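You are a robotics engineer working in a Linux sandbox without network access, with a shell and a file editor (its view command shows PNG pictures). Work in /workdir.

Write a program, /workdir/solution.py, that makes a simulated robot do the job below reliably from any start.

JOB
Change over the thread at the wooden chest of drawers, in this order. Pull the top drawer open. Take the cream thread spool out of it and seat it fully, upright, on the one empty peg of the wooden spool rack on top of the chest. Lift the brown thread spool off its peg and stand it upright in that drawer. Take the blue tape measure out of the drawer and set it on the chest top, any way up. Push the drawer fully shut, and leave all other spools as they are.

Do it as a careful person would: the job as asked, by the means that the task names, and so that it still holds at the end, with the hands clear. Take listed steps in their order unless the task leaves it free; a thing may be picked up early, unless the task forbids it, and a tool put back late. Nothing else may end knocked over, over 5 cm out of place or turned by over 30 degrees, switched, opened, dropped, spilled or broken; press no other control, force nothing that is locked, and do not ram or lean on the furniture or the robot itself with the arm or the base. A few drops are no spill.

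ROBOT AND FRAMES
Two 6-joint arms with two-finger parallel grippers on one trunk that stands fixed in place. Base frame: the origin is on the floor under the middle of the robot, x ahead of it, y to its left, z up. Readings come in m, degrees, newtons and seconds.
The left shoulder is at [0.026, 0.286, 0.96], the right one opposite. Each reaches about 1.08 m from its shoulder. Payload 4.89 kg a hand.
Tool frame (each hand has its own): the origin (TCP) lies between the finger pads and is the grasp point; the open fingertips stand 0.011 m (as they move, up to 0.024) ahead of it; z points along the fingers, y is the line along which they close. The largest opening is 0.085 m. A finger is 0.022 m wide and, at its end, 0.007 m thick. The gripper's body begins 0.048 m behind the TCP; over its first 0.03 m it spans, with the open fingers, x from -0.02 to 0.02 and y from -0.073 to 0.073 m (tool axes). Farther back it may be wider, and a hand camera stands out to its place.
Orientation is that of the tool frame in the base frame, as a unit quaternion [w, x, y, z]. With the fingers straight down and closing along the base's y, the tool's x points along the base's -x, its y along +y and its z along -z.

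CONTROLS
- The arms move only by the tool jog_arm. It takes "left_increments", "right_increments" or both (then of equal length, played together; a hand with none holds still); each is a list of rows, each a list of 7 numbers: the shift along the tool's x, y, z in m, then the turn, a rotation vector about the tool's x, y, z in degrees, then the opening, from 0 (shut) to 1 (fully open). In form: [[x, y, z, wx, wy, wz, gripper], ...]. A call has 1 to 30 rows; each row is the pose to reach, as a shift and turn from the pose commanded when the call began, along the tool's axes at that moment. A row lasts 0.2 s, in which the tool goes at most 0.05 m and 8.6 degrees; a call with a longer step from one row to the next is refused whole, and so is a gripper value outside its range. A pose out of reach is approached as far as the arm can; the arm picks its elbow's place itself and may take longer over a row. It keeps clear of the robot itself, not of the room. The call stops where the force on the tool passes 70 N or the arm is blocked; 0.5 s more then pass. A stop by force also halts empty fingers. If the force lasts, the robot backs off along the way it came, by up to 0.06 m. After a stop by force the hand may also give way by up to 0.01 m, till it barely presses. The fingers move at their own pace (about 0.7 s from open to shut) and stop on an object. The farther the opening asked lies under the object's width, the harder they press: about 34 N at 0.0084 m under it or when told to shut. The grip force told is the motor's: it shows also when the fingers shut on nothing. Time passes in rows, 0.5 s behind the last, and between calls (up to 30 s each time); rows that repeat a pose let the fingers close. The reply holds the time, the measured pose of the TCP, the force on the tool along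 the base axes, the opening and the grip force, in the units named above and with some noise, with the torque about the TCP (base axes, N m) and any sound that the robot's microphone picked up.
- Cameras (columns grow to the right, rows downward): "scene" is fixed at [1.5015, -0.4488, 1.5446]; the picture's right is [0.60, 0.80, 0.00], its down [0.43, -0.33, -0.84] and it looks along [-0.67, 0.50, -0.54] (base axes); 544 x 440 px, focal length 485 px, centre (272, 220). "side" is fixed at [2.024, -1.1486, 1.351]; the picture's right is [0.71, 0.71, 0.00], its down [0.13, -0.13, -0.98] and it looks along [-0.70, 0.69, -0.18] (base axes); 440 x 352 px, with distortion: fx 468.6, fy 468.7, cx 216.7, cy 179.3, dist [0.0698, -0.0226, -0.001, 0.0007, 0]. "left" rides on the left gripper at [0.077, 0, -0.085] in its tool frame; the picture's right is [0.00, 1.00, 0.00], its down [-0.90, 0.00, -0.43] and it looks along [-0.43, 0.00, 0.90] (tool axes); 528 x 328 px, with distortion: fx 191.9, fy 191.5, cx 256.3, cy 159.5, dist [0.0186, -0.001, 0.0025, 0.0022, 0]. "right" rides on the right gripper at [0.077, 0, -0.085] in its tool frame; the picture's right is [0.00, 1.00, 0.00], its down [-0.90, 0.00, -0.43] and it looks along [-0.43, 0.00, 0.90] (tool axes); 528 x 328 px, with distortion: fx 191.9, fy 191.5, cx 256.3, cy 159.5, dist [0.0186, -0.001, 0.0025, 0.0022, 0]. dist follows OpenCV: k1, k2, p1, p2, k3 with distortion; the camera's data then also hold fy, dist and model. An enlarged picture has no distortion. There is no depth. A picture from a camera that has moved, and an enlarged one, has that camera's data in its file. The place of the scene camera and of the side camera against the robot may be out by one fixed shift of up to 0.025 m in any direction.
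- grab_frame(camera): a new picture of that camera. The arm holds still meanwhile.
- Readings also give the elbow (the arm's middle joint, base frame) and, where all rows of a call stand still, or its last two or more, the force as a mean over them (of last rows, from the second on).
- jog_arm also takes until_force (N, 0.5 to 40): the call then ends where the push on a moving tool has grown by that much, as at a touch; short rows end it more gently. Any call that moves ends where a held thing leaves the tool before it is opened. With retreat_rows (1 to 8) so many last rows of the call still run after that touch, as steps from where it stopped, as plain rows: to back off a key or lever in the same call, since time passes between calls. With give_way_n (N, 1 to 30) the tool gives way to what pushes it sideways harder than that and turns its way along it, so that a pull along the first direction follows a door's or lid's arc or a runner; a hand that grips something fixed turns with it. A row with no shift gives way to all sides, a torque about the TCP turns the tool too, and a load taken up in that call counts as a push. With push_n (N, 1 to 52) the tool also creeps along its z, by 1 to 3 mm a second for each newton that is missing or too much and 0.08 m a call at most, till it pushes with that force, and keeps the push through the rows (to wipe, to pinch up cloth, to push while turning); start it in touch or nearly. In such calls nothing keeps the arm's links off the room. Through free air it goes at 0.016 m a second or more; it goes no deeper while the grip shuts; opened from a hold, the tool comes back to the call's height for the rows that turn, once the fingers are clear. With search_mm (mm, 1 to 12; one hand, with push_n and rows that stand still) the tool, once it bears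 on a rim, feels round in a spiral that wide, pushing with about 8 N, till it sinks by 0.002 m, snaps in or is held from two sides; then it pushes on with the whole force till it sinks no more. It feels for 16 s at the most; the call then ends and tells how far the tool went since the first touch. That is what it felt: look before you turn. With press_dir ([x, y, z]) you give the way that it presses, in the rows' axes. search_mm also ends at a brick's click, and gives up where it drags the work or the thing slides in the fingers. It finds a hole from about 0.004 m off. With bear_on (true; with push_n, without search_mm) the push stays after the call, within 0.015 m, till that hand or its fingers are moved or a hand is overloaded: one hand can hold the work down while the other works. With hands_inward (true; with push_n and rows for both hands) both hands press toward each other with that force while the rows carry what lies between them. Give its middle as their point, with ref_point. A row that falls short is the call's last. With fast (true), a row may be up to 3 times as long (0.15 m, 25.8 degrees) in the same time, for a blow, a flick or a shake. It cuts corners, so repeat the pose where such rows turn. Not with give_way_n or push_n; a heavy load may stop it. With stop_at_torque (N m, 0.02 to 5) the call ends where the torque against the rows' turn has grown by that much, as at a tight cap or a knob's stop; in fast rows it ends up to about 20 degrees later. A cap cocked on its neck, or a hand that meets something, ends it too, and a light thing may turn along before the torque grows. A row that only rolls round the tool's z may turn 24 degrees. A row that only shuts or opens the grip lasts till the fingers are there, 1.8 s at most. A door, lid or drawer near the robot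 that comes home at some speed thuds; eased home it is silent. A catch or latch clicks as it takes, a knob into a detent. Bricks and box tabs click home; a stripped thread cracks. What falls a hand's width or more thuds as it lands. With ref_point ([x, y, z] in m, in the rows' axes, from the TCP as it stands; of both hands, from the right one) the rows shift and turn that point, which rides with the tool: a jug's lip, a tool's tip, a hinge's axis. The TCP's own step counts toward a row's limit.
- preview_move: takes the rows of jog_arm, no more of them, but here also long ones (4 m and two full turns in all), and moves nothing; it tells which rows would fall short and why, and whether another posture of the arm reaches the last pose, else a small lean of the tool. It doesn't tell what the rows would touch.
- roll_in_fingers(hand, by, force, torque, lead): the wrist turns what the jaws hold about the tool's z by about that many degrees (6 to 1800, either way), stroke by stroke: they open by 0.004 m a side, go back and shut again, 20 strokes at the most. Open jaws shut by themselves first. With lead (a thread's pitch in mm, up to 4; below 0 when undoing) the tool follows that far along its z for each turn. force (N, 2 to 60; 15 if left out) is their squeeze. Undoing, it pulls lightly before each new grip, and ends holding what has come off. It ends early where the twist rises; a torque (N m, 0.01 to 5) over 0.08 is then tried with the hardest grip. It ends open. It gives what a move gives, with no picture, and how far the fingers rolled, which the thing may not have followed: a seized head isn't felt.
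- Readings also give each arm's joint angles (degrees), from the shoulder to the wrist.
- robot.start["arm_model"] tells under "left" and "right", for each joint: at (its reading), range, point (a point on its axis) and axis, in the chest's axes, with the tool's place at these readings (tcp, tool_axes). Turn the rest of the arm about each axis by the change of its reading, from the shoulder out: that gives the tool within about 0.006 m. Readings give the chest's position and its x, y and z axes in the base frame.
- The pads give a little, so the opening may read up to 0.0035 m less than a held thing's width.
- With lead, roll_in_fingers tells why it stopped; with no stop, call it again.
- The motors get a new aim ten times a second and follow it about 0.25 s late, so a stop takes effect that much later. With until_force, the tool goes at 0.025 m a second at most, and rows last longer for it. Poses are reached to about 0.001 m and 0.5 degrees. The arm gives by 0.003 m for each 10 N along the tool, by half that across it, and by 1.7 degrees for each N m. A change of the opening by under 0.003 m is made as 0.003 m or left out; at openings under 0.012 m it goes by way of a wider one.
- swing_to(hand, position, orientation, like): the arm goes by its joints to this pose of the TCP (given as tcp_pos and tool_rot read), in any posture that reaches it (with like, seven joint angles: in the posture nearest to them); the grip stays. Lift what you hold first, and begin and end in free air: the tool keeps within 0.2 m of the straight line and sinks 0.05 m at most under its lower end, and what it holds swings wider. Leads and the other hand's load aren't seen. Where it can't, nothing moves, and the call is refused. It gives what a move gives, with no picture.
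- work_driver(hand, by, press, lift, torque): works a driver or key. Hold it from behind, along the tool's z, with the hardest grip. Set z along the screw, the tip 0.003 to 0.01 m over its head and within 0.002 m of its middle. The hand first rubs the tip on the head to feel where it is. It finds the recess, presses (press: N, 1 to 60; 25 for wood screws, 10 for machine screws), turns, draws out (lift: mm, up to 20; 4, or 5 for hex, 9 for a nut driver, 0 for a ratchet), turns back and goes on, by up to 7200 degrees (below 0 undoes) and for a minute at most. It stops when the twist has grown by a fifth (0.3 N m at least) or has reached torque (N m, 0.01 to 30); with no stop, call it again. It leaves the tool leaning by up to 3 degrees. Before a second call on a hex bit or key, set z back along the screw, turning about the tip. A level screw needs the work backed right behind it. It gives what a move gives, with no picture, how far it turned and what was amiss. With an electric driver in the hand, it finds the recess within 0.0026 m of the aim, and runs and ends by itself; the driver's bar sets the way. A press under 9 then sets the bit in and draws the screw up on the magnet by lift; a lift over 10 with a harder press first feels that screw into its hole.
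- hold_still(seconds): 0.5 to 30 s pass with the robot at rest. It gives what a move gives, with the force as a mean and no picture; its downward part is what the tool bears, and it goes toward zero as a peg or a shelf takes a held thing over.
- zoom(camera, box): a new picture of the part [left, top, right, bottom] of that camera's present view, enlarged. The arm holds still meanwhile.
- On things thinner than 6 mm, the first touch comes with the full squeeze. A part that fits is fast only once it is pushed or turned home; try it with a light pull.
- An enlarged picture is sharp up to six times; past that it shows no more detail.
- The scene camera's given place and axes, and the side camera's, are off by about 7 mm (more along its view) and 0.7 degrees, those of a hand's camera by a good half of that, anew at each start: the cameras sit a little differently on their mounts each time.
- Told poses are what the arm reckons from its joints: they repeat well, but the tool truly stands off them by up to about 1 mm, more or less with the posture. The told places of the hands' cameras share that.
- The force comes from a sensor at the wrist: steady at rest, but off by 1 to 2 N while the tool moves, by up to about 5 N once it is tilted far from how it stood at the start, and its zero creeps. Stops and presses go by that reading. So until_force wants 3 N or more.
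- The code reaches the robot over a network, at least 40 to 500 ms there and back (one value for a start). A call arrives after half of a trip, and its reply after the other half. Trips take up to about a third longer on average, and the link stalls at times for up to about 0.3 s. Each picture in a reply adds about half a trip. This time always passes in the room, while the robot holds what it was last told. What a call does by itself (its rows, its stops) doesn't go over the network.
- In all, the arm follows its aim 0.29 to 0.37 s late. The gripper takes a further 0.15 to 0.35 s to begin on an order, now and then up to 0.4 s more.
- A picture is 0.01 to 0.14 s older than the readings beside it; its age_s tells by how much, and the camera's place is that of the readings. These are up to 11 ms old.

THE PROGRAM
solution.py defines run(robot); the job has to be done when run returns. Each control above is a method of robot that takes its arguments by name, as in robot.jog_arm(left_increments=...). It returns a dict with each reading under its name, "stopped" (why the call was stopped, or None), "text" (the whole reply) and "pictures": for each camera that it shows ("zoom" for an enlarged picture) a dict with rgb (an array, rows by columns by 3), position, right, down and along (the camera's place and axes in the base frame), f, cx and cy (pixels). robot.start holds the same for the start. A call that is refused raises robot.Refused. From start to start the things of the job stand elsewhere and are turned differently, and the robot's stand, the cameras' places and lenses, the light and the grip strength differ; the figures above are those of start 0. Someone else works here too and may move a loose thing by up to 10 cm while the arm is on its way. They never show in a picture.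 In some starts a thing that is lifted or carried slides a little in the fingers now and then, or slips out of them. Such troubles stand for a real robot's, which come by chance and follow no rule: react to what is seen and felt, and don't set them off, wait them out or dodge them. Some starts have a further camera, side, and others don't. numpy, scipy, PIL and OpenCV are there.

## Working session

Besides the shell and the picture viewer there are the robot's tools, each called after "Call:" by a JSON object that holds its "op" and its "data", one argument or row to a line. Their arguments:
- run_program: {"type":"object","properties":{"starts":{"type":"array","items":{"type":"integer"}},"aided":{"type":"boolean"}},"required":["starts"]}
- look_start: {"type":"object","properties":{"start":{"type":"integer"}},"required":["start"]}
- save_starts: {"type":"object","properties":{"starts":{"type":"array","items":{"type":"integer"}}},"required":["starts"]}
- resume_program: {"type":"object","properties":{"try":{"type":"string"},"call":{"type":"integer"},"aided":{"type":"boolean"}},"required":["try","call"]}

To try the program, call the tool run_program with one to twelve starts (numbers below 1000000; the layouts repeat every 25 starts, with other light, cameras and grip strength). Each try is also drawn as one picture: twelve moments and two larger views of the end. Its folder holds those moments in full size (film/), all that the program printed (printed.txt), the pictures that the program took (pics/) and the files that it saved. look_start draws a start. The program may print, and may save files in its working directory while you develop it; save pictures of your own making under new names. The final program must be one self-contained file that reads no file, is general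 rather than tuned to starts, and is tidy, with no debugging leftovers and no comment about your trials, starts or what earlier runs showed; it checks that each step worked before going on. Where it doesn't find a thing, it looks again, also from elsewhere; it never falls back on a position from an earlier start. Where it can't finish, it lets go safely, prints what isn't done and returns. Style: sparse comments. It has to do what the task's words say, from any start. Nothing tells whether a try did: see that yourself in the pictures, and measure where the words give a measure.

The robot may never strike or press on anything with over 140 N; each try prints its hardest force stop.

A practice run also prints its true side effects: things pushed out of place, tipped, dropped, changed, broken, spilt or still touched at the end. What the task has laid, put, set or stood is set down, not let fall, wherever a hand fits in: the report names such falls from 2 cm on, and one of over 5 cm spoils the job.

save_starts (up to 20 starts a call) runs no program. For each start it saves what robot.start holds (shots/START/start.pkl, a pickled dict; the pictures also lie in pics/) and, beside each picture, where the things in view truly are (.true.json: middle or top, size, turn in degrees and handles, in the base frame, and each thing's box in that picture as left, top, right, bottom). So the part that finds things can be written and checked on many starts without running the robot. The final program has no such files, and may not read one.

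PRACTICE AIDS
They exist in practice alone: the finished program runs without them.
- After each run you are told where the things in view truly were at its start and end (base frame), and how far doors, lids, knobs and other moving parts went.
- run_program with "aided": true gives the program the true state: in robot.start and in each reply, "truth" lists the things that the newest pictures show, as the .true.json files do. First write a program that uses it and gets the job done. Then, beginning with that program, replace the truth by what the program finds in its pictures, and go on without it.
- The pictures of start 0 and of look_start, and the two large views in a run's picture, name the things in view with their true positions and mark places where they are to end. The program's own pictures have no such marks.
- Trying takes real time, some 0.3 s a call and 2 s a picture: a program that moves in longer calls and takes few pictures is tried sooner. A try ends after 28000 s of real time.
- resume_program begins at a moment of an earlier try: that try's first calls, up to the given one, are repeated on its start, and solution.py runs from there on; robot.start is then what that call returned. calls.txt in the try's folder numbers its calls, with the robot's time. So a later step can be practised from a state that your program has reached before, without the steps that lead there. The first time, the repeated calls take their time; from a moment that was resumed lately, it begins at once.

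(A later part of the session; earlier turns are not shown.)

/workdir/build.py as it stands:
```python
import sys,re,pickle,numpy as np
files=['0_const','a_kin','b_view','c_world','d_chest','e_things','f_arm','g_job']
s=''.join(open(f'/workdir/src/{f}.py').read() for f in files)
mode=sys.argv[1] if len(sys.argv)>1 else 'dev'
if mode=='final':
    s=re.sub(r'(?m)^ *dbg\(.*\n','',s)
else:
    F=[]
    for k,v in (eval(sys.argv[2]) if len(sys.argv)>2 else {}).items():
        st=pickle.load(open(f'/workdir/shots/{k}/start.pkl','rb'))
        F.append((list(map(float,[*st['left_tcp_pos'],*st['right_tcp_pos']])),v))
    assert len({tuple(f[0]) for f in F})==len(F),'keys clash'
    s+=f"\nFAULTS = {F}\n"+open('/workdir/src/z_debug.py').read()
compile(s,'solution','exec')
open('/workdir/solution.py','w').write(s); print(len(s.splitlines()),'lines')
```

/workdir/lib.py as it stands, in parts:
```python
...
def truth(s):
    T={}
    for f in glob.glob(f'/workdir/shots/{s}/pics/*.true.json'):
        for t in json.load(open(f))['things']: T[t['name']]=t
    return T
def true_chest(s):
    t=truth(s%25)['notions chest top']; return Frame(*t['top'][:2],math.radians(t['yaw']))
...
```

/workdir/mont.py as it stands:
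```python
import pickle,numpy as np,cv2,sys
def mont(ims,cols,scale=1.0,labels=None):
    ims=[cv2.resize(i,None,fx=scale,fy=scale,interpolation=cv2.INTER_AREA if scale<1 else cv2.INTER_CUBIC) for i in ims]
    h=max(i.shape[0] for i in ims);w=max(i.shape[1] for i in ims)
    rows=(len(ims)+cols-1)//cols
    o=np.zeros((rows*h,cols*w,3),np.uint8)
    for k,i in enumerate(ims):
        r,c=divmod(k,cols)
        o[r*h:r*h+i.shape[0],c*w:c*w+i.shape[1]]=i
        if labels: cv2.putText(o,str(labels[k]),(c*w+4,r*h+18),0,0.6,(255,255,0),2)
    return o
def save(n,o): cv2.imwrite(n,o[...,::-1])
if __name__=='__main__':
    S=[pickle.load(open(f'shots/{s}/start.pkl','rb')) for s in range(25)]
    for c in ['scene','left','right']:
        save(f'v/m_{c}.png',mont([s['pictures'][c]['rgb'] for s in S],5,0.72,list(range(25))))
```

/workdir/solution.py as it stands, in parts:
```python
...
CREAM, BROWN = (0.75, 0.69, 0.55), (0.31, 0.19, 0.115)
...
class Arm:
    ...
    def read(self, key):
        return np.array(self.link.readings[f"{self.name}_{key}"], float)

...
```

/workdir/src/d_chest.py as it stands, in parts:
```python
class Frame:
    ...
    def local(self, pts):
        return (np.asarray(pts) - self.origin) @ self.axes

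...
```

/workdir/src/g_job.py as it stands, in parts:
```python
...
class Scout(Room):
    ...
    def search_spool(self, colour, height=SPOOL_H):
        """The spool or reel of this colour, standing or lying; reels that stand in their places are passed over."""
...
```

```bash
cd /workdir && sed -n 381,760p src/g_job.py
```

```text
    def bare_top(self, arm, _):
        spots, room = bare_spots(self.overviews + self.survey_rack(), self.top())
        room = np.minimum(room, self.solids().distance(spots + UP * 0.04) + 0.02)
        return spread(arm, spots[room > 0.036], 150 * np.minimum(room[room > 0.036], 0.055))

    def anywhere(self, arm, thing):
        spots, bonus = map(np.concatenate, zip(self.free_floor(arm, thing), self.bare_top(arm, thing)))
        return spots, bonus - 7 * (spots[:, 2:] > RIM_Z)

    def room_to_raise(self, arm, spool):
        """Where and how a spool may be laid so that the hand can stand it up."""
        spots, bonus = self.anywhere(arm, spool)
        feet, solids, merits = np.repeat(spots, bonus.shape[1], 0), self.solids(), []
        for grip, rot in spool.raising_holds(self.headings(bonus)):
            taking = self.descent(arm, grip, grip.tcp(feet + UP * SPOOL_R, rot), rot, rise_over(feet), solids)
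            merits.append(taking + self.best_place(arm, grip, spots, bonus, solids)[0])
        return spots, bonus + np.max(merits, 0).reshape(bonus.shape)

    def descent(self, arm, grip, pos, rot, way, solids):
        """The merit of each straight way from pos + way to pos."""
        way = np.broadcast_to(way, pos.shape)
        loaded_from = 0.25 if way[:, :2].any() else 1
        room = np.where(arm.kin.solve(pos + way, rot)[2] > 0.08, 1.0, -1.0)
        for share in (0, 1, 0.45, 0.25, 0.7, 0.1):
            ok, load = room > 0.001, grip.balls if share >= loaded_from else NO_LOAD
            if ok.any():
                here = arm.clearance(pos[ok] + way[ok] * share, rot[ok], solids, grip.opening, load)
                room[ok] = np.minimum(room[ok], here)
        seen = self.in_sight(pos + way + rot @ arm.mount[0], pos + rot @ grip.middle + UP * grip.thing.size[2] / 2)
        return merit(room) - 0.7 * arm.effort(pos, rot) - 4 * ~seen

    def best_place(self, arm, grip, spots, bonus, solids):
        """The merit, the spot and the attitude of the best way to set a thing down."""
        if not len(spots):
            return -np.inf, None, None
        feet, rot = np.repeat(spots, bonus.shape[1], 0), grip.attitudes(self.headings(bonus))
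        score = self.descent(arm, grip, grip.standing(feet, rot), rot, rise_over(feet), solids) + bonus.ravel()
        return score.max(), feet[score.argmax()], rot[score.argmax()]

    def plan(self, thing, holds, goal):
        """The arm, the grip, the attitude and the way in that suit both the thing and its goal."""
        solids, rise = self.solids(thing), rise_over(thing.foot)
        places = {arm: goal(arm, holds[0][0].thing) for arm in self.arms}
        for slanted in (False, True):
            picks, plans = [], []
            for arm, (grip, rot) in itertools.product(self.arms, holds):
                way = rot[:, :, 2] / rot[:, 2:, 2] * rise[2] if slanted else np.tile(rise, (len(rot), 1))
                score = self.descent(arm, grip, grip.tcp(thing.middle, rot), rot, way, solids)
                best = score.argmax()
                picks.append((score[best] - grip.cost - 1.5 * (arm.eye_error is None), arm, grip, rot[best], way[best]))
            for score, arm, grip, rot, way in sorted(picks, key=lambda pick: -pick[0]):
                if np.isfinite(score) and len(plans) < (40 if len(places[arm][0]) == 1 else 4):
                    score += self.best_place(arm, grip, *places[arm], solids)[0]
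                    plans += [(score, arm, grip, rot, way)] * bool(np.isfinite(score))
            if plans:
                dbg("plan", *[(p[0], p[1].name, p[2].lean, p[2].middle, p[3][:, 2] @ self.chest.axes, slanted) for p in [max(plans, key=lambda plan: plan[0])]])
                return max(plans, key=lambda plan: plan[0])[1:]
            if thing.foot[2] > RIM_Z:
                break
        raise OutOfReach("it is out of the hands' reach")

    def approach(self, thing, goal, holds):
        """Brings a hand over the thing, and plans anew where the close view of it does not suit the plan."""
        for _ in range(3):
            arm, grip, rot, way = self.plan(thing, holds(thing), goal)
            self.use(arm)
            self.survey_rack()
            arm.fingers(grip.opening)
            arm.travel(grip.tcp(thing.middle, rot) + way, rot, self.solids())
            now = self.see_again(thing) if self.in_sight(arm.pos + rot @ arm.mount[0], thing.top) else thing
            dbg("again", thing, now)
            if now is None:
                break
            agreed = np.linalg.norm(now.foot - thing.foot) < 0.007 and abs(now.turn_from(thing)) < 0.25
            now = thing.halfway_to(now) if agreed else now
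            rots = np.array([rot, rotm(UP * now.turn_from(thing)) @ rot])
            planned, left = self.descent(arm, grip, grip.tcp([thing.middle, now.middle], rots), rots, way,
                                         self.solids(thing))
            if now.yaw is not None:
                self.forget(thing)
                self.note(now)
            if agreed and left > 2 * planned - 3:
                return now, grip, rots[1], way
            thing = now
        raise Trouble("it is no longer where it was")

    def pick(self, thing, goal, holds=Thing.holds):
        thing, grip, rot, way = self.approach(thing, goal, holds)
        arm, pos = self.arm, grip.tcp(thing.middle, rot)
        if thing.foot[2] < RIM_Z:
            self.check_around(thing.foot)
        self.way_back = grip.opening, pos + way
        arm.line(pos + way * (thing.top[2] + 0.036 - pos[2]) / way[2], rot)
        if arm.line(pos, rot, step=0.005, until_force=4) and np.linalg.norm(arm.pos - pos) > 0.004:
            raise Trouble("the hand met something on its way down")
        grip.middle = grip.middle + (pos - arm.pos) @ rot * (1, 0, 1)
        arm.fingers(thing.size.min() - 0.012)
        dbg("gripped", arm.gap, arm.read("contact_force"), arm.pos - pos)
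        if not arm.opening + 0.004 < arm.gap < grip.width + 0.006:
            raise Trouble("the fingers missed it")
        self.held, arm.load = grip, grip.balls
        self.forget(thing)
        self.back_off()
        self.check_hold()

    def holding(self):
        return self.held is not None and self.arm.gap > self.arm.opening + 0.004

    def check_hold(self):
        if not self.holding():
            raise Trouble("it slipped out of the fingers")

    def back_off(self):
        way_back, self.way_back = self.way_back, None
        if way_back:
            self.arm.line(way_back[1], step=0.015)

    def let_go(self):
        if self.way_back:
            self.arm.fingers(self.way_back[0])
        self.held, self.arm.load = None, NO_LOAD
        self.back_off()

    def bring(self, goal):
        """Carries the held thing over the best spot of the goal."""
        arm, grip = self.arm, self.held
        score, spot, rot = self.best_place(arm, grip, *goal(arm, grip.thing), self.solids())
        if not np.isfinite(score):
            raise Trouble("there is no place for it in reach")
        dbg("bring", self.chest.local(spot), score, rot[:, 2] @ self.chest.axes)
        arm.travel(grip.standing(spot, rot) + rise_over(spot), rot, self.solids())
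        self.check_hold()
        self.way_back = grip.opening, arm.pos
        return spot, rot

    def lower(self, spot, rot, stages):
        """Goes down by stages, ever more gently, till the held thing bears; tells how far above the spot that was."""
        arm, pos = self.arm, self.held.standing(spot, rot)
        arm.line(pos + UP * stages[0], rot)
        for height in (*stages[1:], -0.01):
            if arm.line(pos + UP * height, rot, step=0.003, until_force=4):
                break
        self.check_hold()
        dbg("lowered", arm.pos - pos, arm.read("contact_force"))
        return arm.pos[2] - pos[2]

    def set_down(self, goal):
        spot, rot = self.bring(goal)
        if spot[2] < RIM_Z:
            self.check_around(spot)
        if not -0.008 < self.lower(spot, rot, [LONGEST_SLIDE + 0.01]) < LONGEST_SLIDE:
            raise Trouble("it did not come to rest where it should")
        placed = self.held.left_at(spot, rot)
        self.let_go()
        now = self.see_again(placed)
        dbg("placed", placed, now)
        if now is None or not now.same(placed):
            raise Trouble("it does not stand where it was set down")
        self.note(now)
        return now

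    def move(self, thing, goal, holds=Thing.holds):
        self.pick(thing, goal, holds)
        return self.set_down(goal)

    def lay_down(self, spool):
        try:
            return self.move(spool, self.anywhere, Thing.laying_holds)
        except OutOfReach:
            return self.move(self.move(spool, self.free_floor), self.anywhere, Thing.laying_holds)

    def stand_up(self, spool):
        """Stands a fallen spool on its foot; it is first laid elsewhere if it is on its head or the hand lacks room."""
        if not spool.lying:
            if not self.fallen or spool.is_reel() or not self.is_reversed(spool):
                return spool
            spool = self.lay_down(spool)
        spool = spool.turned(math.pi * self.is_reversed(spool))
        try:
            return self.move(spool, self.anywhere, Thing.raising_holds)
        except OutOfReach:
            spool = self.move(spool, self.room_to_raise)
        return self.move(spool.turned(math.pi * self.is_reversed(spool)), self.anywhere, Thing.raising_holds)


class Job(Handler):
    def take_knob(self, goal):
        """Grips the knob that suits the whole way of the drawer best."""
        stations = np.linspace(self.out, goal, 4)
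        scenes = [gather([*self.racked.values(), *self.loose[TOP_Z]], self.furniture(out)) for out in stations]
        slews, leans = np.array([0, -10, 10, -20, 20]), (45, 55, 62, 70, 78)
        rot, inward, options = attitudes(self.chest.yaw + np.radians(90 + slews), leans), self.chest.axes[:, 1], []
        for arm, side in itertools.product(self.arms, (-1, 1)):
            rooms = [arm.clearance(self.knob(side, out) - inward * 0.007 - back * rot[:, :, 2], rot, solids, 0.06)
                     + 0.01 * (back == 0) for out, solids in zip(stations, scenes) for back in (0, 0.08)]
            score = merit(np.min(rooms, 0) - 0.004) - 0.1 * np.repeat(np.abs(slews), len(leans))
            options.append((score.max() - 0.3 * (arm is not self.arm), arm, side, rot[score.argmax()]))
        score, arm, side, rot = max(options, key=lambda option: option[0])
        dbg("knob", np.array([o[0] for o in options]), arm.name, side, rot[:, 2] @ self.chest.axes)
        if not np.isfinite(score):
            raise Trouble("no knob is in reach")
        self.use(arm)
        knob = self.knob(side, self.out)
        arm.fingers(0.06)
        arm.travel(knob - inward * 0.007 - 0.08 * rot[:, 2], rot, self.solids())
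        offset = knob_offset(arm.look(), self.chest, knob)
        dbg("knob offset", offset)
        if offset is None or abs(offset) > 0.012:
            raise Trouble("the knob is not where it should be")
        self.way_back = 0.06, arm.pos
        if arm.line(knob - inward * 0.007, rot, until_force=8):
            raise Trouble("the hand met something on its way to the knob")
        arm.fingers(KNOB_WIDTH - 0.012)
        if abs(arm.gap - KNOB_WIDTH) > 0.005:
            raise Trouble("the knob was missed")

    def slide_drawer(self, goal):
        """Draws the drawer out or pushes it in, and eases it against its stop."""
        self.take_knob(goal)
        arm, rot, outward = self.arm, self.arm.rot, -self.chest.axes[:, 1]
        shut, way = arm.pos - outward * self.out, outward if goal else -outward
        end, to_stop, stuck = shut + outward * goal, goal in (0, TRAVEL), False
        try:
            if abs(goal - self.out) > 0.012:
                stuck = arm.line(end - way * 0.008 * to_stop, rot, step=0.006, until_force=30, give_way_n=10)
            if to_stop and not stuck:
                drag = -arm.read("contact_force") @ way
                arm.line(end + way * 0.011, rot, step=0.001, until_force=float(np.clip(25 - drag, 12, 25)))
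        finally:
            self.out = float(np.clip(dot(arm.pos - shut, outward), 0, TRAVEL))
            self.way_back, self.loose[FLOOR_Z] = (0.06, arm.pos - 0.08 * rot[:, 2]), []
        dbg("slid", dot(arm.pos - shut, outward))
        if abs(arm.gap - KNOB_WIDTH) > 0.006 or abs(self.out - goal) > (0.008 if goal else 0.001):
            raise Trouble("the drawer did not go all the way")
        self.let_go()

    def open_drawer(self):
        """Opens the drawer all the way, or as far as the robot's own beam leaves room."""
        beam, outs = Solids(), np.linspace(0, TRAVEL, 70)
        beam.box(*BEAM)
        fronts = np.array([self.chest.area((FRONT_U, 0), BEAM[0][2], v=FRONT_V - out).points(0.02) for out in outs])
        self.slide_drawer(outs[np.minimum.accumulate(beam.distance(fronts).min(1)) > 0.004].max(initial=0.0))

    def seated(self):
        spool = self.racked.get(self.free_peg)
        return spool is not None and np.linalg.norm(spool.foot - self.peg(self.free_peg)) < 0.004

    def seat_cream(self):
        self.survey_rack()
        if self.seated():
            return
        cream = self.search_spool(CREAM)
        self.reels = self.reels or [it for it in self.loose[FLOOR_Z] if it.yaw is None and not it.same(cream)]
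        self.pick(self.stand_up(cream), self.onto_peg)
        rot = self.bring(self.onto_peg)[1]
        view = self.arm.look()
        tops = find_discs(view, self.rack.area(np.add(RACK_HALF, 0.03), RACK_Z + SPOOL_H))
        expected = sum(view.shows(halo(spool.top, 0.008)).all() for spool in self.racked.values())
        pegs = pegs_under(self.rack, tops)
        dbg("rack again", self.rack, settle_rack(self.rack, tops), pegs, expected)
        if np.sum(pegs >= 0) < min(3, expected / 2) or self.free_peg in pegs:
            raise Trouble("the rack is not as it was")
        surveyed = self.peg(self.free_peg)
        self.rack = settle_rack(self.rack, tops)
        spot = self.peg(self.free_peg)
        if np.linalg.norm(spot - surveyed) < 0.008:
            spot = (spot + surveyed) / 2
        above = self.lower(spot, rot, [PEG_H + LONGEST_SLIDE, PEG_H + 0.006])
        if above > 0.02:
            self.arm.feel_in(-UP)
            above = self.arm.pos[2] - self.held.standing(spot, rot)[2]
            dbg("felt", self.arm.pos - self.held.standing(spot, rot))
        if above > LONGEST_SLIDE:
            raise Trouble("the spool did not go down the peg")
        self.let_go()
        self.racked[self.free_peg] = Thing(spot)
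        del self.fresh["rack"]
        self.survey_rack(len(PEGS))
        dbg("seated", self.racked[self.free_peg].foot - self.peg(self.free_peg))
        if not self.seated():
            raise Trouble("the spool is not down on its peg")

    def stow(self, spool):
        standing = self.stand_up(spool)
        if standing is spool or standing.foot[2] > RIM_Z:
            self.move(standing, self.free_floor)

    def stow_brown(self):
        self.survey(self.drawer())
        self.survey_rack()
        if self.brown_peg in self.racked:
            self.move(self.racked[self.brown_peg], self.free_floor)
        else:
            self.stow(self.search_spool(BROWN))

    def lay_out_tape(self):
        self.move(self.search_tape(), self.bare_top)

    def tidy_drawer(self):
        """Stands up again, or puts back, what a falling thing has upset in the drawer."""
        if not self.fallen:
            return
        brown = self.search_spool(BROWN)
        if brown.lying or brown.foot[2] > RIM_Z:
            self.stow(brown)
        for reel in self.reels:
            if reel.colour is not None and not any(reel.same(thing, 0.04) for thing in self.loose[FLOOR_Z]):
                dbg("strayed", reel)
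                strayed = self.stand_up(self.search_spool(reel.colour, REEL_H))
                self.move(strayed, functools.partial(self.free_floor, area=Area(reel.foot, 0.02)))

    def shut_drawer(self):
        self.slide_drawer(0.0)

    def stand_clear(self):
        self.use(None)

    def free_hand(self):
        """Brings the hand into free air; what it still holds is set down first."""
        if self.held:
            self.link.call("hold_still", seconds=1.5)
        if self.holding():
            self.back_off()
            self.survey(self.drawer())
            self.set_down(self.anywhere)
            self.fresh.clear()
        elif self.arm:
            self.fallen |= self.held is not None
            self.let_go()

    def attempt(self, step, tries=8):
        """Tries a step till it works, looking at everything anew after a trouble; a second bump ends it."""
        self.looked, bumps = [], 0
        while tries and bumps < 2:
            try:
                self.free_hand()
                step()
                return True
            except (Trouble, ValueError, IndexError, cv2.error) as trouble:
                print(f"{step.__name__.replace('_', ' ')}: {trouble}")
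                dbg("TROUBLE", trouble, "" if isinstance(trouble, Trouble) else traceback.format_exc())
                tries, bumps = tries - 1, bumps + isinstance(trouble, Bump)
                self.fresh.clear()
        return False


def run(robot):
    job = Job(robot)
    steps = [(job.find_chest, "find the chest"),
             (job.find_pegs, "find the empty peg and the brown spool"),
             (job.open_drawer, "open the top drawer"),
             (job.seat_cream, "seat the cream spool"),
             (job.stow_brown, "stand the brown spool in the drawer"),
             (job.lay_out_tape, "set the tape measure on the top"),
             (job.tidy_drawer, "put right what a fall may have upset in the drawer"),
             (job.shut_drawer, "shut the drawer")]
    undone, stuck = [], False
    for step, words in steps:
        if stuck or not job.attempt(step):
            undone.append(words)
            stuck = stuck or step != job.tidy_drawer
    if not job.attempt(job.stand_clear, 3):
        undone.append("take the hands clear")
    print("Not done: " + "; ".join(undone) if undone else "Done.")
```

```bash
cd /workdir && cp -r src old/src_v8 && python3 build.py final && awk 'length>120{print FILENAME": "FNR": "length}' solution.py; grep -n "dbg\|traceback\|FAULT" solution.py; grep -n "#" solution.py; cat > unused.py <<'E'
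import ast,collections,sys
src=open('/workdir/solution.py').read(); t=ast.parse(src)
loads=collections.Counter(); 
for n in ast.walk(t):
    if isinstance(n,ast.Name) and isinstance(n.ctx,ast.Load): loads[n.id]+=1
    if isinstance(n,ast.Attribute) and isinstance(n.ctx,ast.Load): loads[n.attr]+=1
for n in ast.walk(t):
    if isinstance(n,(ast.FunctionDef,ast.ClassDef)) and not loads[n.name] and not n.name.startswith('__'): print('unused def',n.name)
    if isinstance(n,ast.Attribute) and isinstance(n.ctx,ast.Store) and not loads[n.attr]: print('unused attr',n.attr,n.lineno)
    if isinstance(n,(ast.Import,ast.ImportFrom)):
        for a in n.names:
            if not loads[a.asname or a.name]: print('unused import',a.name)
for n in t.body:
    if isinstance(n,ast.Assign):
        for m in ast.walk(n):
            if isinstance(m,ast.Name) and isinstance(m.ctx,ast.Store) and not loads[m.id]: print('unused const',m.id)
for f in ast.walk(t):
    if isinstance(f,ast.FunctionDef):
        st={m.id for m in ast.walk(f) if isinstance(m,ast.Name) and isinstance(m.ctx,ast.Store)}|{a.arg for a in f.args.args}
        ld={m.id for m in ast.walk(f) if isinstance(m,ast.Name) and isinstance(m.ctx,ast.Load)}
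        for x in st-ld-{'_','self'}: print('unused local',f.name,x)
E
python3 unused.py
```

```text
1822 lines
25:# Sizes of the furniture and the things; the chest's own axes are u (along the front) and v (toward the back).
36:# Colours, as shares of the white of a spool's end.
554:            # The pads find no hold between a reel's flanges.
609:        # The pads square a thing up as they close on it.
1186:        # Keep out of where a wall may be behind, low furniture ahead, and tall things at the end away from the rack.
unused def run
```

Call:
{"op": "look_start", "data": {
  "start": 24
}}

```text
clock: 0.0
left_tcp_pos: [0.3877, -0.0089, 1.2253]
left_tool_rot: [-0.001, -0.001, 1.0, 0.0]
left_contact_force: [0.0, 0.0, 0.0]
left_ft_torque: [0.0, 0.0, 0.0]
left_finger_gap: 0.0853
left_finger_force: 0.1
left_joint angles: [38.2, 5.4, 0.0, 72.1, 77.5, 89.9, 38.3]
left_elbow: [0.0868, 0.3899, 1.383]
right_tcp_pos: [0.169, -0.8085, 1.2789]
right_tool_rot: [0.0, 0.0, 1.0, 0.0]
right_contact_force: [0.0, 0.0, 0.0]
right_ft_torque: [0.0, 0.0, 0.0]
right_finger_gap: 0.0853
right_finger_force: 0.1
right_joint angles: [-93.8, -11.4, 0.0, 79.8, 68.4, 90.0, -93.7]
right_elbow: [0.0731, -0.337, 1.3769]
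chest position: [0.0001, -0.0, 0.9598]
chest axes: [[1.0, 0.0004, 0.0], [-0.0004, 1.0, 0.0], [0.0, 0.0, 1.0]]
pictures: runs/039_start24/pics/000_scene.png, runs/039_start24/pics/000_right.png, runs/039_start24/pics/000_left.png, runs/039_start24/pics/000_side.png
```

View /workdir/runs/039_start24/pics/000_scene.png

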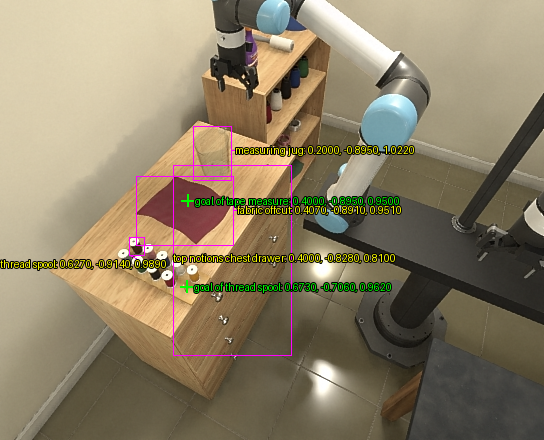

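View /workdir/runs/039_start24/pics/000_side.png

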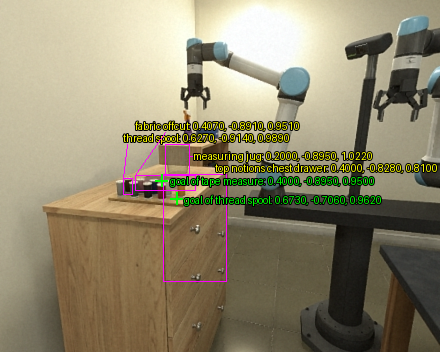

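```bash
cd /workdir && ls runs | grep -E "start(24|49|124|149)$"; cat lib.py; cat lg.sh
```

```text
003_start24
004_start24
006_start24
018_start24
019_start49
029_start124
031_start149
039_start24
import glob,pickle,json,time
for _f in ('0_const','a_kin','b_view','c_world','d_chest','e_things','f_arm','g_job'):
    try: _s=open(f'/workdir/src/{_f}.py').read()
    except FileNotFoundError: continue
    exec(compile(_s,_f,'exec'))
def dbg(*a): pass
from mont import mont,save
np.set_printoptions(precision=4,suppress=True,linewidth=200)
def truth(s):
    T={}
    for f in glob.glob(f'/workdir/shots/{s}/pics/*.true.json'):
        for t in json.load(open(f))['things']: T[t['name']]=t
    return T
def true_chest(s):
    t=truth(s%25)['notions chest top']; return Frame(*t['top'][:2],math.radians(t['yaw']))
def start(s): return pickle.load(open(f'/workdir/shots/{s}/start.pkl','rb'))
STARTS=sorted(int(d.split('/')[-1]) for d in glob.glob('/workdir/shots/*'))
def wrap(a): return (a+math.pi)%(2*math.pi)-math.pi

def views(run):
    out=[]
    for d in pickle.load(open(f'/workdir/runs/{run}/views.pkl','rb')):
        v=View.__new__(View); v.tint=np.array([1,.97,.88]); v.corrected=d['eye'] is not None; v.__dict__.update(d['view']); v.info=d; out.append(v)
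    return out
class Stub:
    def __init__(s,st): s.start=st
def fake_job(s,out=0.0):
    j=Job(Stub(start(s))); j.chest=true_chest(s); j.rack=Frame(*j.chest.at(-.25,-.085,0)[:2],j.chest.yaw)
    j.racked={k:Thing(j.peg(k)) for k in range(1,10)}; j.out=out; j.arm=j.arms[0]; j.free_peg=0; j.brown_peg=9
    return j
#!/bin/bash
grep -vE " view | route | jog |vantage|tapefit|^    [0-9]:" runs/$1/log.txt | cut -c1-${2:-170}
```

```bash
cd /workdir && ./lg.sh 031_start149 200 | head -70; ls runs/031_start149 runs/031_start149/film; cat runs/031_start149/printed.txt; python3 - <<'E'
exec(open('lib.py').read())
for s in (24,49):
    c=true_chest(s)
    print(c.origin,c.yaw)
    for k,t in truth(s).items():
        p=t.get('middle',t.get('top'))
        print(k,c.local(np.array(p)),t.get('size'),t.get('yaw'))
E
```

```text
[1 0 9] rough F(0.3900,-0.8995,180.00) F(0.6420,-0.8158,180.05)
[5 9 25] overview F(0.3583,-0.8534,188.00) None
[5 9 25] TROUBLE the spool rack was not found 
[7 16 36] rough F(0.3900,-0.8995,180.00) F(0.6420,-0.8158,180.03)
[11 26 50] overview F(0.4025,-0.8870,180.00) F(0.6487,-0.8085,180.85)
[15 36 63] calibrated right None
[19 46 78] calibrated right None
[22 51 89] calibrated right [-0.0017 -0.0045 -0.0034  0.0005 -0.0005  0.0064]
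[22 51 90] rack F(0.6501,-0.8098,180.24) [0.9271 0.8478 0.7621] 
[22 51 90] chest F(0.4003,-0.8944,180.14) 0.8148 0.9500
[22 51 90] pegs {0} 9 0.1002 0.2197
[22 51 90] knob [  -inf   -inf -8.773   -inf] right -1 [-0.2418  0.6645 -0.7071]
[26 68 111] knob offset 0.0007
[29 80 130] slid 0.1199
[35 89 147] hidden 0.7273 1.0000
[39 97 162] hidden 0.6818 0.7273
[42 100 169] hidden 0.6818 0.6962
[45 105 177] hidden 0.6818 0.6818
[45 105 179] survey 
    T([ 0.6681 -0.632   0.769 ],h0.0533,c[0.72 0.65 0.52])
[45 105 183] TROUBLE it is out of the hands' reach 
[51 117 204] rack F(0.6498,-0.8100,180.28) [0.915  0.8362 0.7621] 
[54 122 211] hidden 0.6818 1.0000
[57 127 219] hidden 0.6818 0.7536
[60 132 227] hidden 0.6818 0.7081
[63 136 234] hidden 0.6818 0.7081
[63 136 238] survey 
    T([ 0.6684 -0.6324  0.769 ],h0.0527,c[0.74 0.68 0.55])
[63 136 242] TROUBLE it is out of the hands' reach 
[70 154 270] rack F(0.6503,-0.8103,180.25) [0.8569 0.7901 0.7103] 
[74 167 289] hidden 0.7273 1.0000
[78 175 303] hidden 0.6818 0.7656
[81 180 312] hidden 0.6818 0.7033
[84 184 319] hidden 0.6818 0.6818
[84 184 322] survey 
    T([ 0.668  -0.6324  0.769 ],h0.0561,c[0.7  0.64 0.52])
[84 184 325] TROUBLE it is out of the hands' reach 
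[90 195 345] rack F(0.6498,-0.8096,180.26) [0.8666 0.8016 0.7325] 
[93 200 352] hidden 0.6818 1.0000
[96 204 360] hidden 0.6818 0.7703
[99 210 368] hidden 0.6818 0.6818
[102 215 378] hidden 0.6818 0.6818
[102 215 379] survey 
    T([ 0.6692 -0.6321  0.769 ],h0.0524,c[0.71 0.65 0.53])
[102 215 381] TROUBLE it is out of the hands' reach 
[108 225 402] rack F(0.6501,-0.8098,180.31) [0.8473 0.7728 0.6955] 
[111 230 411] hidden 0.6818 1.0000
[114 233 419] hidden 0.6818 0.7703
[117 236 426] hidden 0.6818 0.6962
[120 240 433] hidden 0.6818 0.6890
[120 240 435] survey 
    T([ 0.6686 -0.6317  0.769 ],h0.0535,c[0.71 0.64 0.51])
[120 240 437] TROUBLE it is out of the hands' reach 
[127 257 465] rack F(0.6502,-0.8094,180.30) [0.9053 0.8247 0.7473] 
[130 262 474] hidden 0.6962 1.0000
[133 266 481] hidden 0.6866 0.8014
[136 270 488] hidden 0.6818 0.6986
[140 278 501] hidden 0.6818 0.6890
[140 278 503] survey 
    T([ 0.6687 -0.6323  0.769 ],h0.0540,c[0.69 0.65 0.52])
[140 278 504] TROUBLE it is out of the hands' reach 
runs/031_start149:
calls.txt
film
film.png
log.txt
pics
printed.txt
solution.py
views.pkl

runs/031_start149/film:
00_0s.png
01_16s.png
02_32s.png
03_51s.png
04_74s.png
05_93s.png
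06_105s.png
07_132s.png
08_167s.png
09_204s.png
10_249s.png
11_285s.png
find chest: the spool rack was not found
seat cream: it is out of the hands' reach
seat cream: it is out of the hands' reach
seat cream: it is out of the hands' reach
seat cream: it is out of the hands' reach
seat cream: it is out of the hands' reach
seat cream: it is out of the hands' reach
Not done: seat the cream spool; stand the brown spool in the drawer; set the tape measure on the top; put right what a fall may have upset in the drawer; shut the drawer
[ 0.4   -0.895  0.   ] -3.141592653589793Traceback (most recent call last):
  File "<stdin>", line 7, in <module>
  File "d_chest", line 14, in local
TypeError: unsupported operand type(s) for -: 'NoneType' and 'float'
```

```bash
cd /workdir && python3 - <<'E'
exec(open('lib.py').read())
for s in (24,49):
    c=true_chest(s)
    print(c.origin,c.yaw)
    for k,t in truth(s).items():
        print(k,t)
E
ls runs/003_start24 runs/004_start24 runs/006_start24 runs/018_start24; cat runs/004_start24/printed.txt | head -60; cat runs/006_start24/printed.txt | head -40
```

```text
[ 0.4   -0.895  0.   ] -3.141592653589793
top notions chest drawer {'name': 'top notions chest drawer', 'centre': [0.4, -0.828, 0.81], 'handles': [[0.601, -0.658, 0.831], [0.199, -0.658, 0.831]], 'moves': 'slides', 'axis': [0.0, 1.0, 0.0], 'now': 0.0, 'shut_open': [0.0, 0.343], 'box': [-18, 35, 74, 254]}
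free peg {'name': 'free peg', 'top': [0.673, -0.706, 0.962], 'size': [0.032, 0.032], 'yaw': -180.0}
thread spool {'name': 'thread spool', 'centre': [0.627, -0.914, 0.989], 'size': [0.029, 0.029, 0.054], 'yaw': -180.0, 'tilt': 0, 'foot_top_z': [0.962, 1.016]}
notions chest top {'name': 'notions chest top', 'top': [0.4, -0.895, 0.95], 'size': [0.788, 0.438], 'yaw': -180.0}
measuring jug {'name': 'measuring jug', 'centre': [0.2, -0.895, 1.022], 'size': [0.173, 0.12, 0.145], 'yaw': -180.0, 'tilt': 0, 'foot_top_z': [0.95, 1.095], 'handles': [[0.12, -0.895, 1.03]]}
fabric offcut {'name': 'fabric offcut', 'centre': [0.407, -0.891, 0.951], 'corners': [[0.309, -1.013, 0.955], [0.514, -1.028, 0.95], [0.523, -0.775, 0.952], [0.318, -0.761, 0.951]], 'top_z': 0.955, 'own_corners': [[0.514, -1.028, 0.95], [0.523, -0.775, 0.952], [0.318, -0.761, 0.951], [0.309, -1.013, 0.955]], 'lies_open': 1.0}
[ 0.4   -0.895  0.   ] -3.141592653589793
top notions chest drawer {'name': 'top notions chest drawer', 'centre': [0.4, -0.828, 0.81], 'handles': [[0.601, -0.658, 0.831], [0.199, -0.658, 0.831]], 'moves': 'slides', 'axis': [0.0, 1.0, 0.0], 'now': 0.0, 'shut_open': [0.0, 0.343], 'box': [-18, 35, 79, 260]}
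free peg {'name': 'free peg', 'top': [0.673, -0.706, 0.962], 'size': [0.032, 0.032], 'yaw': -180.0}
thread spool {'name': 'thread spool', 'centre': [0.627, -0.914, 0.989], 'size': [0.029, 0.029, 0.054], 'yaw': -180.0, 'tilt': 0, 'foot_top_z': [0.962, 1.016]}
notions chest top {'name': 'notions chest top', 'top': [0.4, -0.895, 0.95], 'size': [0.788, 0.438], 'yaw': -180.0}
measuring jug {'name': 'measuring jug', 'centre': [0.2, -0.895, 1.022], 'size': [0.173, 0.12, 0.145], 'yaw': -180.0, 'tilt': 0, 'foot_top_z': [0.95, 1.095], 'handles': [[0.12, -0.895, 1.03]]}
fabric offcut {'name': 'fabric offcut', 'centre': [0.407, -0.891, 0.951], 'corners': [[0.309, -1.013, 0.955], [0.514, -1.028, 0.95], [0.523, -0.775, 0.952], [0.318, -0.761, 0.951]], 'top_z': 0.955, 'own_corners': [[0.514, -1.028, 0.95], [0.523, -0.775, 0.952], [0.318, -0.761, 0.951], [0.309, -1.013, 0.955]], 'lies_open': 1.0}
runs/003_start24:
pics

runs/004_start24:
calls.txt
film
film.png
pics
printed.txt
solution.py

runs/006_start24:
calls.txt
film
film.png
log.txt
pics
pics.pkl
printed.txt
solution.py

runs/018_start24:
calls.txt
film
film.png
log.txt
pics
printed.txt
solution.py
views.pkl
/workdir/runs/004_start24
[[ -24.48191082   30.6482743   115.08646448  161.92051356  121.46759839
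  -119.07494024]]
[[-24.48191082  30.6482743  115.08646448 161.92051356 121.46759839
   60.92505976]]
go [ 0.306 -0.814  1.237] [0.3052, -0.8147, 1.2369] [-0.1, 0.2, 0.5] 0.0853 None []
go [ 0.463 -0.751  1.198] [0.4637, -0.7509, 1.1983] [-0.6, -0.2, 0.0] 0.0853 None []
go [ 0.601 -0.601  1.163] [0.6004, -0.6002, 1.163] [-0.3, -0.6, -0.4] 0.0853 None []
go [ 0.601 -0.601  0.913] [0.6027, -0.5997, 0.9134] [0.0, -0.3, -0.2] 0.0853 None []
2.01 times; it has an f, cx and cy of its own
{'position': array([ 0.6027, -0.6143,  1.0266]), 'right': array([-1.0e+00,  5.0e-04, -3.5e-03]), 'down': array([ 0.001 ,  0.9859, -0.1669]), 'along': array([ 0.0034, -0.1669, -0.9859]), 'f': 384.9, 'cx': 253.9, 'cy': 159.6, 'age_s': 0.033}
go [ 0.601 -0.658  0.831] [0.6027, -0.6577, 0.8439] [-2.1, 4.2, 25.6] 0.0684 None []
go [ 0.601 -0.658  0.831] [0.6011, -0.6569, 0.8438] [-4.5, 4.6, 54.4] 0.034 None []
clock: 13.7
left_tcp_pos: [0.3863, -0.0072, 1.2259]
left_tool_rot: [0.0, -0.001, 1.0, -0.001]
left_contact_force: [0.2, -0.3, -0.3]
left_ft_torque: [0.03, 0.02, 0.0]
left_finger_gap: 0.0853
left_finger_force: 0.1
left_joint angles: [38.2, 5.4, 0.0, 72.1, 77.5, 89.9, 38.3]
left_elbow: [0.0868, 0.3899, 1.383]
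right_tcp_pos: [0.6011, -0.6569, 0.8438]
right_tool_rot: [-0.222, -0.672, 0.672, -0.219]
right_contact_force: [-4.5, 4.6, 54.4]
right_ft_torque: [-0.53, 0.08, 0.17]
right_finger_gap: 0.034
right_finger_force: 29.7
right_joint angles: [-24.0, 29.9, 0.0, 114.7, 160.9, 122.9, -118.9]
right_elbow: [0.2559, -0.4998, 1.3291]
right joints allow a turn about the tool's z of: [290.0, -50.0]
chest position: [-0.0009, 0.0013, 0.9601]
chest axes: [[1.0, 0.0, 0.0012], [0.0, 1.0, -0.0014], [-0.0012, 0.0014, 1.0]]
go [ 0.601 -0.508  0.831] [0.6009, -0.6458, 0.8449] [-6.3, 11.4, 3.5] 0.034 stopped in row 3 (right hand): the force on the tool passed its limit at 81 N (the readings are from after the stop); the commanded pose is now the measured one []
go [ 0.601 -0.358  0.831] [0.6029, -0.4628, 0.8369] [0.0, -0.6, -0.5] 0.0 stopped in row 14 (right hand): the held thing left the tool; the commanded pose is now the measured one []
clock: 18.3
left_tcp_pos: [0.3876, -0.0092, 1.2253]
left_tool_rot: [-0.001, -0.001, 1.0, 0.0]
left_contact_force: [-0.2, 0.0, -0.4]
left_ft_torque: [-0.01, -0.02, 0.0]
left_finger_gap: 0.0853
left_finger_force: 0.0
left_joint angles: [38.2, 5.5, 0.0, 72.1, 77.5, 89.9, 38.3]
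left_elbow: [0.0871, 0.3889, 1.383]
right_tcp_pos: [0.6029, -0.4628, 0.8369]
right_tool_rot: [-0.207, -0.674, 0.678, -0.205]
right_contact_force: [0.0, -0.6, -0.5]
right_ft_torque: [0.07, -0.02, 0.0]
right_finger_gap: 0.0
right_finger_force: 23.9
right_joint angles: [-4.4, 26.7, 0.0, 114.8, 144.1, 123.8, -94.9]
right_elbow: [0.2511, -0.4281, 1.3401]
right joints allow a turn about the tool's z of: [270.0, -80.0]
chest position: [0.0001, -0.0001, 0.96]
chest axes: [[1.0, 0.0, 0.0], [0.0, 1.0, 0.0], [0.0, 0.0, 1.0]]
stops so far: 1, the hardest at 81 N
stopped in row 14 (right hand): the held thing left the tool; the commanded pose is now the measured one
go [ 0.603 -0.463  0.837] [0.603, -0.463, 0.8367] [0.1, -0.6, -0.8] 0.068 None []
go [ 0.603 -0.429  0.886] [0.6028, -0.4281, 0.8862] [0.3, -0.6, -0.6] 0.0848 None []
go [ 0.603 -0.428  1.036] [0.6026, -0.4286, 1.0361] [0.1, -0.6, -1.4] 0.0848 None []
```

View /workdir/runs/031_start149/film.png

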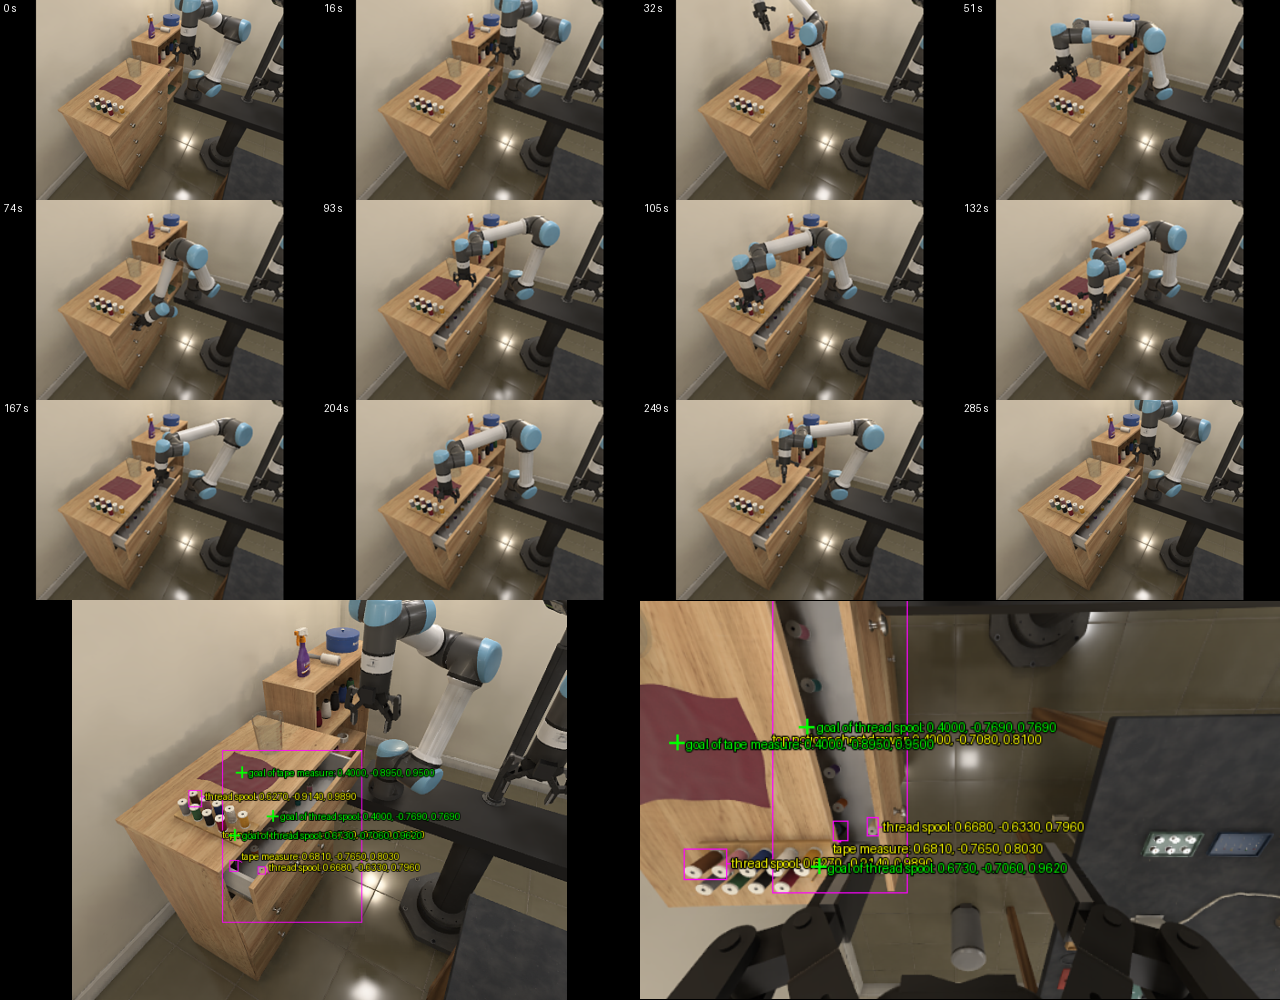

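```bash
cd /workdir && grep -E "jog|slid|TROUBLE|knob" runs/006_start24/log.txt | cut -c1-260 | head -50; echo; grep -E "slid|TROUBLE|knob" runs/018_start24/log.txt | cut -c1-260 | head -20; cat runs/006_start24/printed.txt | head -30
```

```text
[17 42 79] knob [  -inf   -inf -8.773   -inf] right -1 [-0.2418  0.6645 -0.7071]
[21 60 103] knob offset -0.0007
```

```bash
cd /workdir && tail -12 runs/018_start24/log.txt | cut -c1-330; echo; tail -30 runs/006_start24/log.txt | cut -c1-300; cat runs/018_start24/printed.txt
```

```text
[40 109 201]  view 15 254
[40 109 201] top notions chest drawer [-0.0016 -0.1992  0.81  ] None None 0.1318
[40 109 201] tape measure [-0.2824 -0.1414  0.803 ] [0.072, 0.032, 0.067] -129.0000 None
[40 109 201] silk reel [-0.2015 -0.1876  0.791 ] [0.028, 0.028, 0.043] 90.0000 None
[40 109 201] silk reel [-0.1015 -0.1879  0.791 ] [0.028, 0.028, 0.043] 90.0000 None
[40 109 201] silk reel [-0.0015 -0.1882  0.791 ] [0.028, 0.028, 0.043] 90.0000 None
[40 109 201] vantage right [-0.3   -0.395  1.   ] 1.1901
[40 109 201]  route right 1 [0.0212 0.0438]
[41 113 206]  jog right 12 [ 0.6969 -0.4308  0.9106] [-0.5 -0.3 -0.4] 0.0848 {} None
[42 113 207]  view 16 192
[43 113 208]  view 17 289
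[43 113 208] top notions chest drawer [-0.0016 -0.1992  0.81  ] None None 0.1318

go [ 0.304 -0.83   1.209] [0.3041, -0.8298, 1.2094] [0.1, 0.4, 0.3] 0.0853 None []
go [ 0.475 -0.759  1.16 ] [0.4751, -0.7597, 1.16] [-0.4, -0.4, -0.4] 0.0853 None []
go [ 0.601 -0.57   1.16 ] [0.5763, -0.6054, 1.1604] [-0.2, -0.8, -0.8] 0.0853 None []
go [ 0.601 -0.57   0.878] [0.576, -0.6058, 1.1584] [0.1, -0.6, -0.4] 0.0853 None []
go [ 0.601 -0.658  0.831] [0.576, -0.6058, 1.1585] [-0.1, -0.4, -0.2] 0.0684 None []
go [ 0.601 -0.658  0.831] [0.6002, -0.6555, 0.8641] [-0.6, 1.7, 2.1] 0.0 stopped in row 9 (right hand): the force on the tool passed its limit at 70 N (the readings are from after the stop); the commanded pose is now the measured one []
go [ 0.601 -0.558  0.831] [0.6008, -0.587, 0.8638] [1.3, 3.2, 0.6] 0.0 stopped in row 10 (right hand): the force on the tool passed its limit at 77 N (the readings are from after the stop); the commanded pose is now the measured one []
go [ 0.601 -0.538  0.831] [0.6006, -0.5838, 0.8635] [-1.9, 9.0, 5.4] 0.0 stopped in row 2 (right hand): the force on the tool changed by as much as was asked; the commanded pose now lies on the row's line, as far along as the tool got []
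go [ 0.601 -0.588  0.864] [0.6004, -0.5865, 0.8647] [-2.7, 12.7, 7.0] 0.0 None []
go [ 0.6   -0.586  0.865] [0.6007, -0.5912, 0.862] [0.4, -0.5, -0.8] 0.0684 None []
go [ 0.601 -0.547  0.885] [0.6018, -0.5876, 0.8614] [14.5, -4.5, -18.3] 0.084 None []
go [ 0.602 -0.588  1.061] [0.6769, -0.6544, 0.9097] [-1.1, 3.9, -7.7] 0.0853 stopped in row 5 (right hand): the force on the tool passed its limit at 94 N (the readings are from after the stop); the commanded pose is now the measured one []
go [ 0.55  -0.475  1.08 ] [0.5456, -0.4735, 1.0761] [0.4, -0.3, -0.5] 0.0853 None []
go [ 0.65  -0.495  1.05 ] [0.6498, -0.4945, 1.0479] [-0.3, -0.4, 0.1] 0.0853 None []
go [ 0.55  -0.545  1.08 ] [0.5502, -0.546, 1.0799] [0.5, -0.2, -0.9] 0.0853 None []
go [ 0.65  -0.695  1.12 ] [0.6485, -0.696, 1.1207] [0.1, -0.2, -0.3] 0.0853 None []
go [ 0.65  -0.695  1.12 ] [0.6504, -0.6947, 1.1203] [0.3, -0.3, -1.2] 0.0853 None []
go [ 0.65  -0.695  1.1  ] [0.6496, -0.6945, 1.0997] [-0.2, -0.3, 0.2] 0.0853 None []
```

```bash
cd /workdir && grep -nE "jog|drawer" runs/018_start24/log.txt | sed -n 8,40p | cut -c1-330
```

```text
42:[18 48 85]  jog right 1 [ 0.5816 -0.8107  1.1717] [0.5 0.  0.1] 0.0604 {} None
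44:[19 55 94]  jog right 24 [ 0.6923 -0.6179  1.0983] [-0.2  0.   0. ] 0.0604 {} None
45:[20 60 102]  jog right 24 [ 0.5795 -0.5962  0.888 ] [ 0.2 -0.7 -0.7] 0.0604 {} None
48:[22 65 109]  jog right 7 [ 0.5996 -0.6495  0.8313] [-0.2 -0.3 -0.6] 0.0604 {'until_force': 8} None
49:[23 66 112]  jog right 1 [ 0.5983 -0.6501  0.8313] [-4.1 -0.6  0.2] 0.0364 {} None
50:[24 72 127]  jog right 22 [ 0.5982 -0.5396  0.8314] [ -4.8 -14.    0.9] 0.0364 {'until_force': 30, 'give_way_n': 10} None
52:[25 77 142]  jog right 22 [ 0.598  -0.5196  0.8315] [ -0.4 -13.6  -0.7] 0.0364 {'until_force': 10} None
53:[26 79 148]  jog right 22 [ 0.5982 -0.5174  0.8317] [ 0.2 -1.7 -1.2] 0.0364 {'until_force': 10} stopped in row 8 (right hand): the force on the tool changed by as much as was asked; the commanded pose now lies on the row's line, as far along as the tool got
55:[27 81 150]  jog right 1 [ 0.5979 -0.5172  0.8304] [-0.1 -0.7 -0.7] 0.0600 {} None
56:[28 83 154]  jog right 8 [ 0.5786 -0.464   0.8885] [ 0.2 -0.6 -1.3] 0.0600 {} None
58:[29 85 157]  jog right 1 [ 0.5786 -0.464   0.8885] [-0.3 -0.7 -1.3] 0.0848 {} None
60:[30 88 162]  jog right 10 [ 0.6221 -0.5565  1.059 ] [-0.4  0.4 -0.2] 0.0848 {} None
63:[32 88 164] top notions chest drawer [-0.0016 -0.1992  0.81  ] None None 0.1318
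69:[33 94 172]  jog right 19 [ 0.5236 -0.5952  1.029 ] [ 0.2 -0.1  0. ] 0.0848 {} None
70:[34 98 180]  jog right 19 [ 0.4326 -0.604   0.9894] [0.  0.4 0.1] 0.0848 {} None
73:[36 98 183] top notions chest drawer [-0.0016 -0.1992  0.81  ] None None 0.1318
82:[37 104 191]  jog right 21 [ 0.582  -0.5675  1.0313] [-0.5 -0.3 -0.3] 0.0848 {} None
83:[38 109 198]  jog right 21 [ 0.5894 -0.4812  0.9166] [ 0.  -0.3 -0.4] 0.0848 {} None
86:[40 109 201] top notions chest drawer [-0.0016 -0.1992  0.81  ] None None 0.1318
93:[41 113 206]  jog right 12 [ 0.6969 -0.4308  0.9106] [-0.5 -0.3 -0.4] 0.0848 {} None
96:[43 113 208] top notions chest drawer [-0.0016 -0.1992  0.81  ] None None 0.1318
```

```bash
cd /workdir && cat ed.py && cat > e23.py <<'E'
p='/workdir/src/g_job.py'; s=open(p).read()
def sub(a,b):
    global s
    assert s.count(a)==1,(a,s.count(a)); s=s.replace(a,b)
sub('''        if not self.fallen:
            return
        brown = self.search_spool(BROWN)''','''        brown = self.search_spool(BROWN)''')
sub('''    for step, words in steps:
        if stuck or''','''    for step, words in steps:
        if step == job.tidy_drawer and not job.fallen:
            continue
        if stuck or''')
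open(p,'w').write(s)
E
python3 e23.py && python3 build.py final && python3 unused.py && tail -28 solution.py && cp solution.py old/final_v1.py
```

```text
import glob
def _find(a):
    fs=[p for p in sorted(glob.glob('/workdir/src/*.py')) if a in open(p).read() and 'z_debug' not in p]
    assert len(fs)==1,(fs,a); return fs[0]
def sub(a,b,n=1):
    p=_find(a); s=open(p).read(); assert s.count(a)==n,(a,s.count(a)); open(p,'w').write(s.replace(a,b))
def between(a,b,new):
    p=_find(a); s=open(p).read(); assert s.count(a)==1,a; i=s.index(a); j=s.index(b,i); open(p,'w').write(s[:i]+new+s[j:])
1822 lines
unused def run
                return True
            except (Trouble, ValueError, IndexError, cv2.error) as trouble:
                print(f"{step.__name__.replace('_', ' ')}: {trouble}")
                tries, bumps = tries - 1, bumps + isinstance(trouble, Bump)
                self.fresh.clear()
        return False


def run(robot):
    job = Job(robot)
    steps = [(job.find_chest, "find the chest"),
             (job.find_pegs, "find the empty peg and the brown spool"),
             (job.open_drawer, "open the top drawer"),
             (job.seat_cream, "seat the cream spool"),
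             (job.stow_brown, "stand the brown spool in the drawer"),
             (job.lay_out_tape, "set the tape measure on the top"),
             (job.tidy_drawer, "put right what a fall may have upset in the drawer"),
             (job.shut_drawer, "shut the drawer")]
    undone, stuck = [], False
    for step, words in steps:
        if step == job.tidy_drawer and not job.fallen:
            continue
        if stuck or not job.attempt(step):
            undone.append(words)
            stuck = stuck or step != job.tidy_drawer
    if not job.attempt(job.stand_clear, 3):
        undone.append("take the hands clear")
    print("Not done: " + "; ".join(undone) if undone else "Done.")
```

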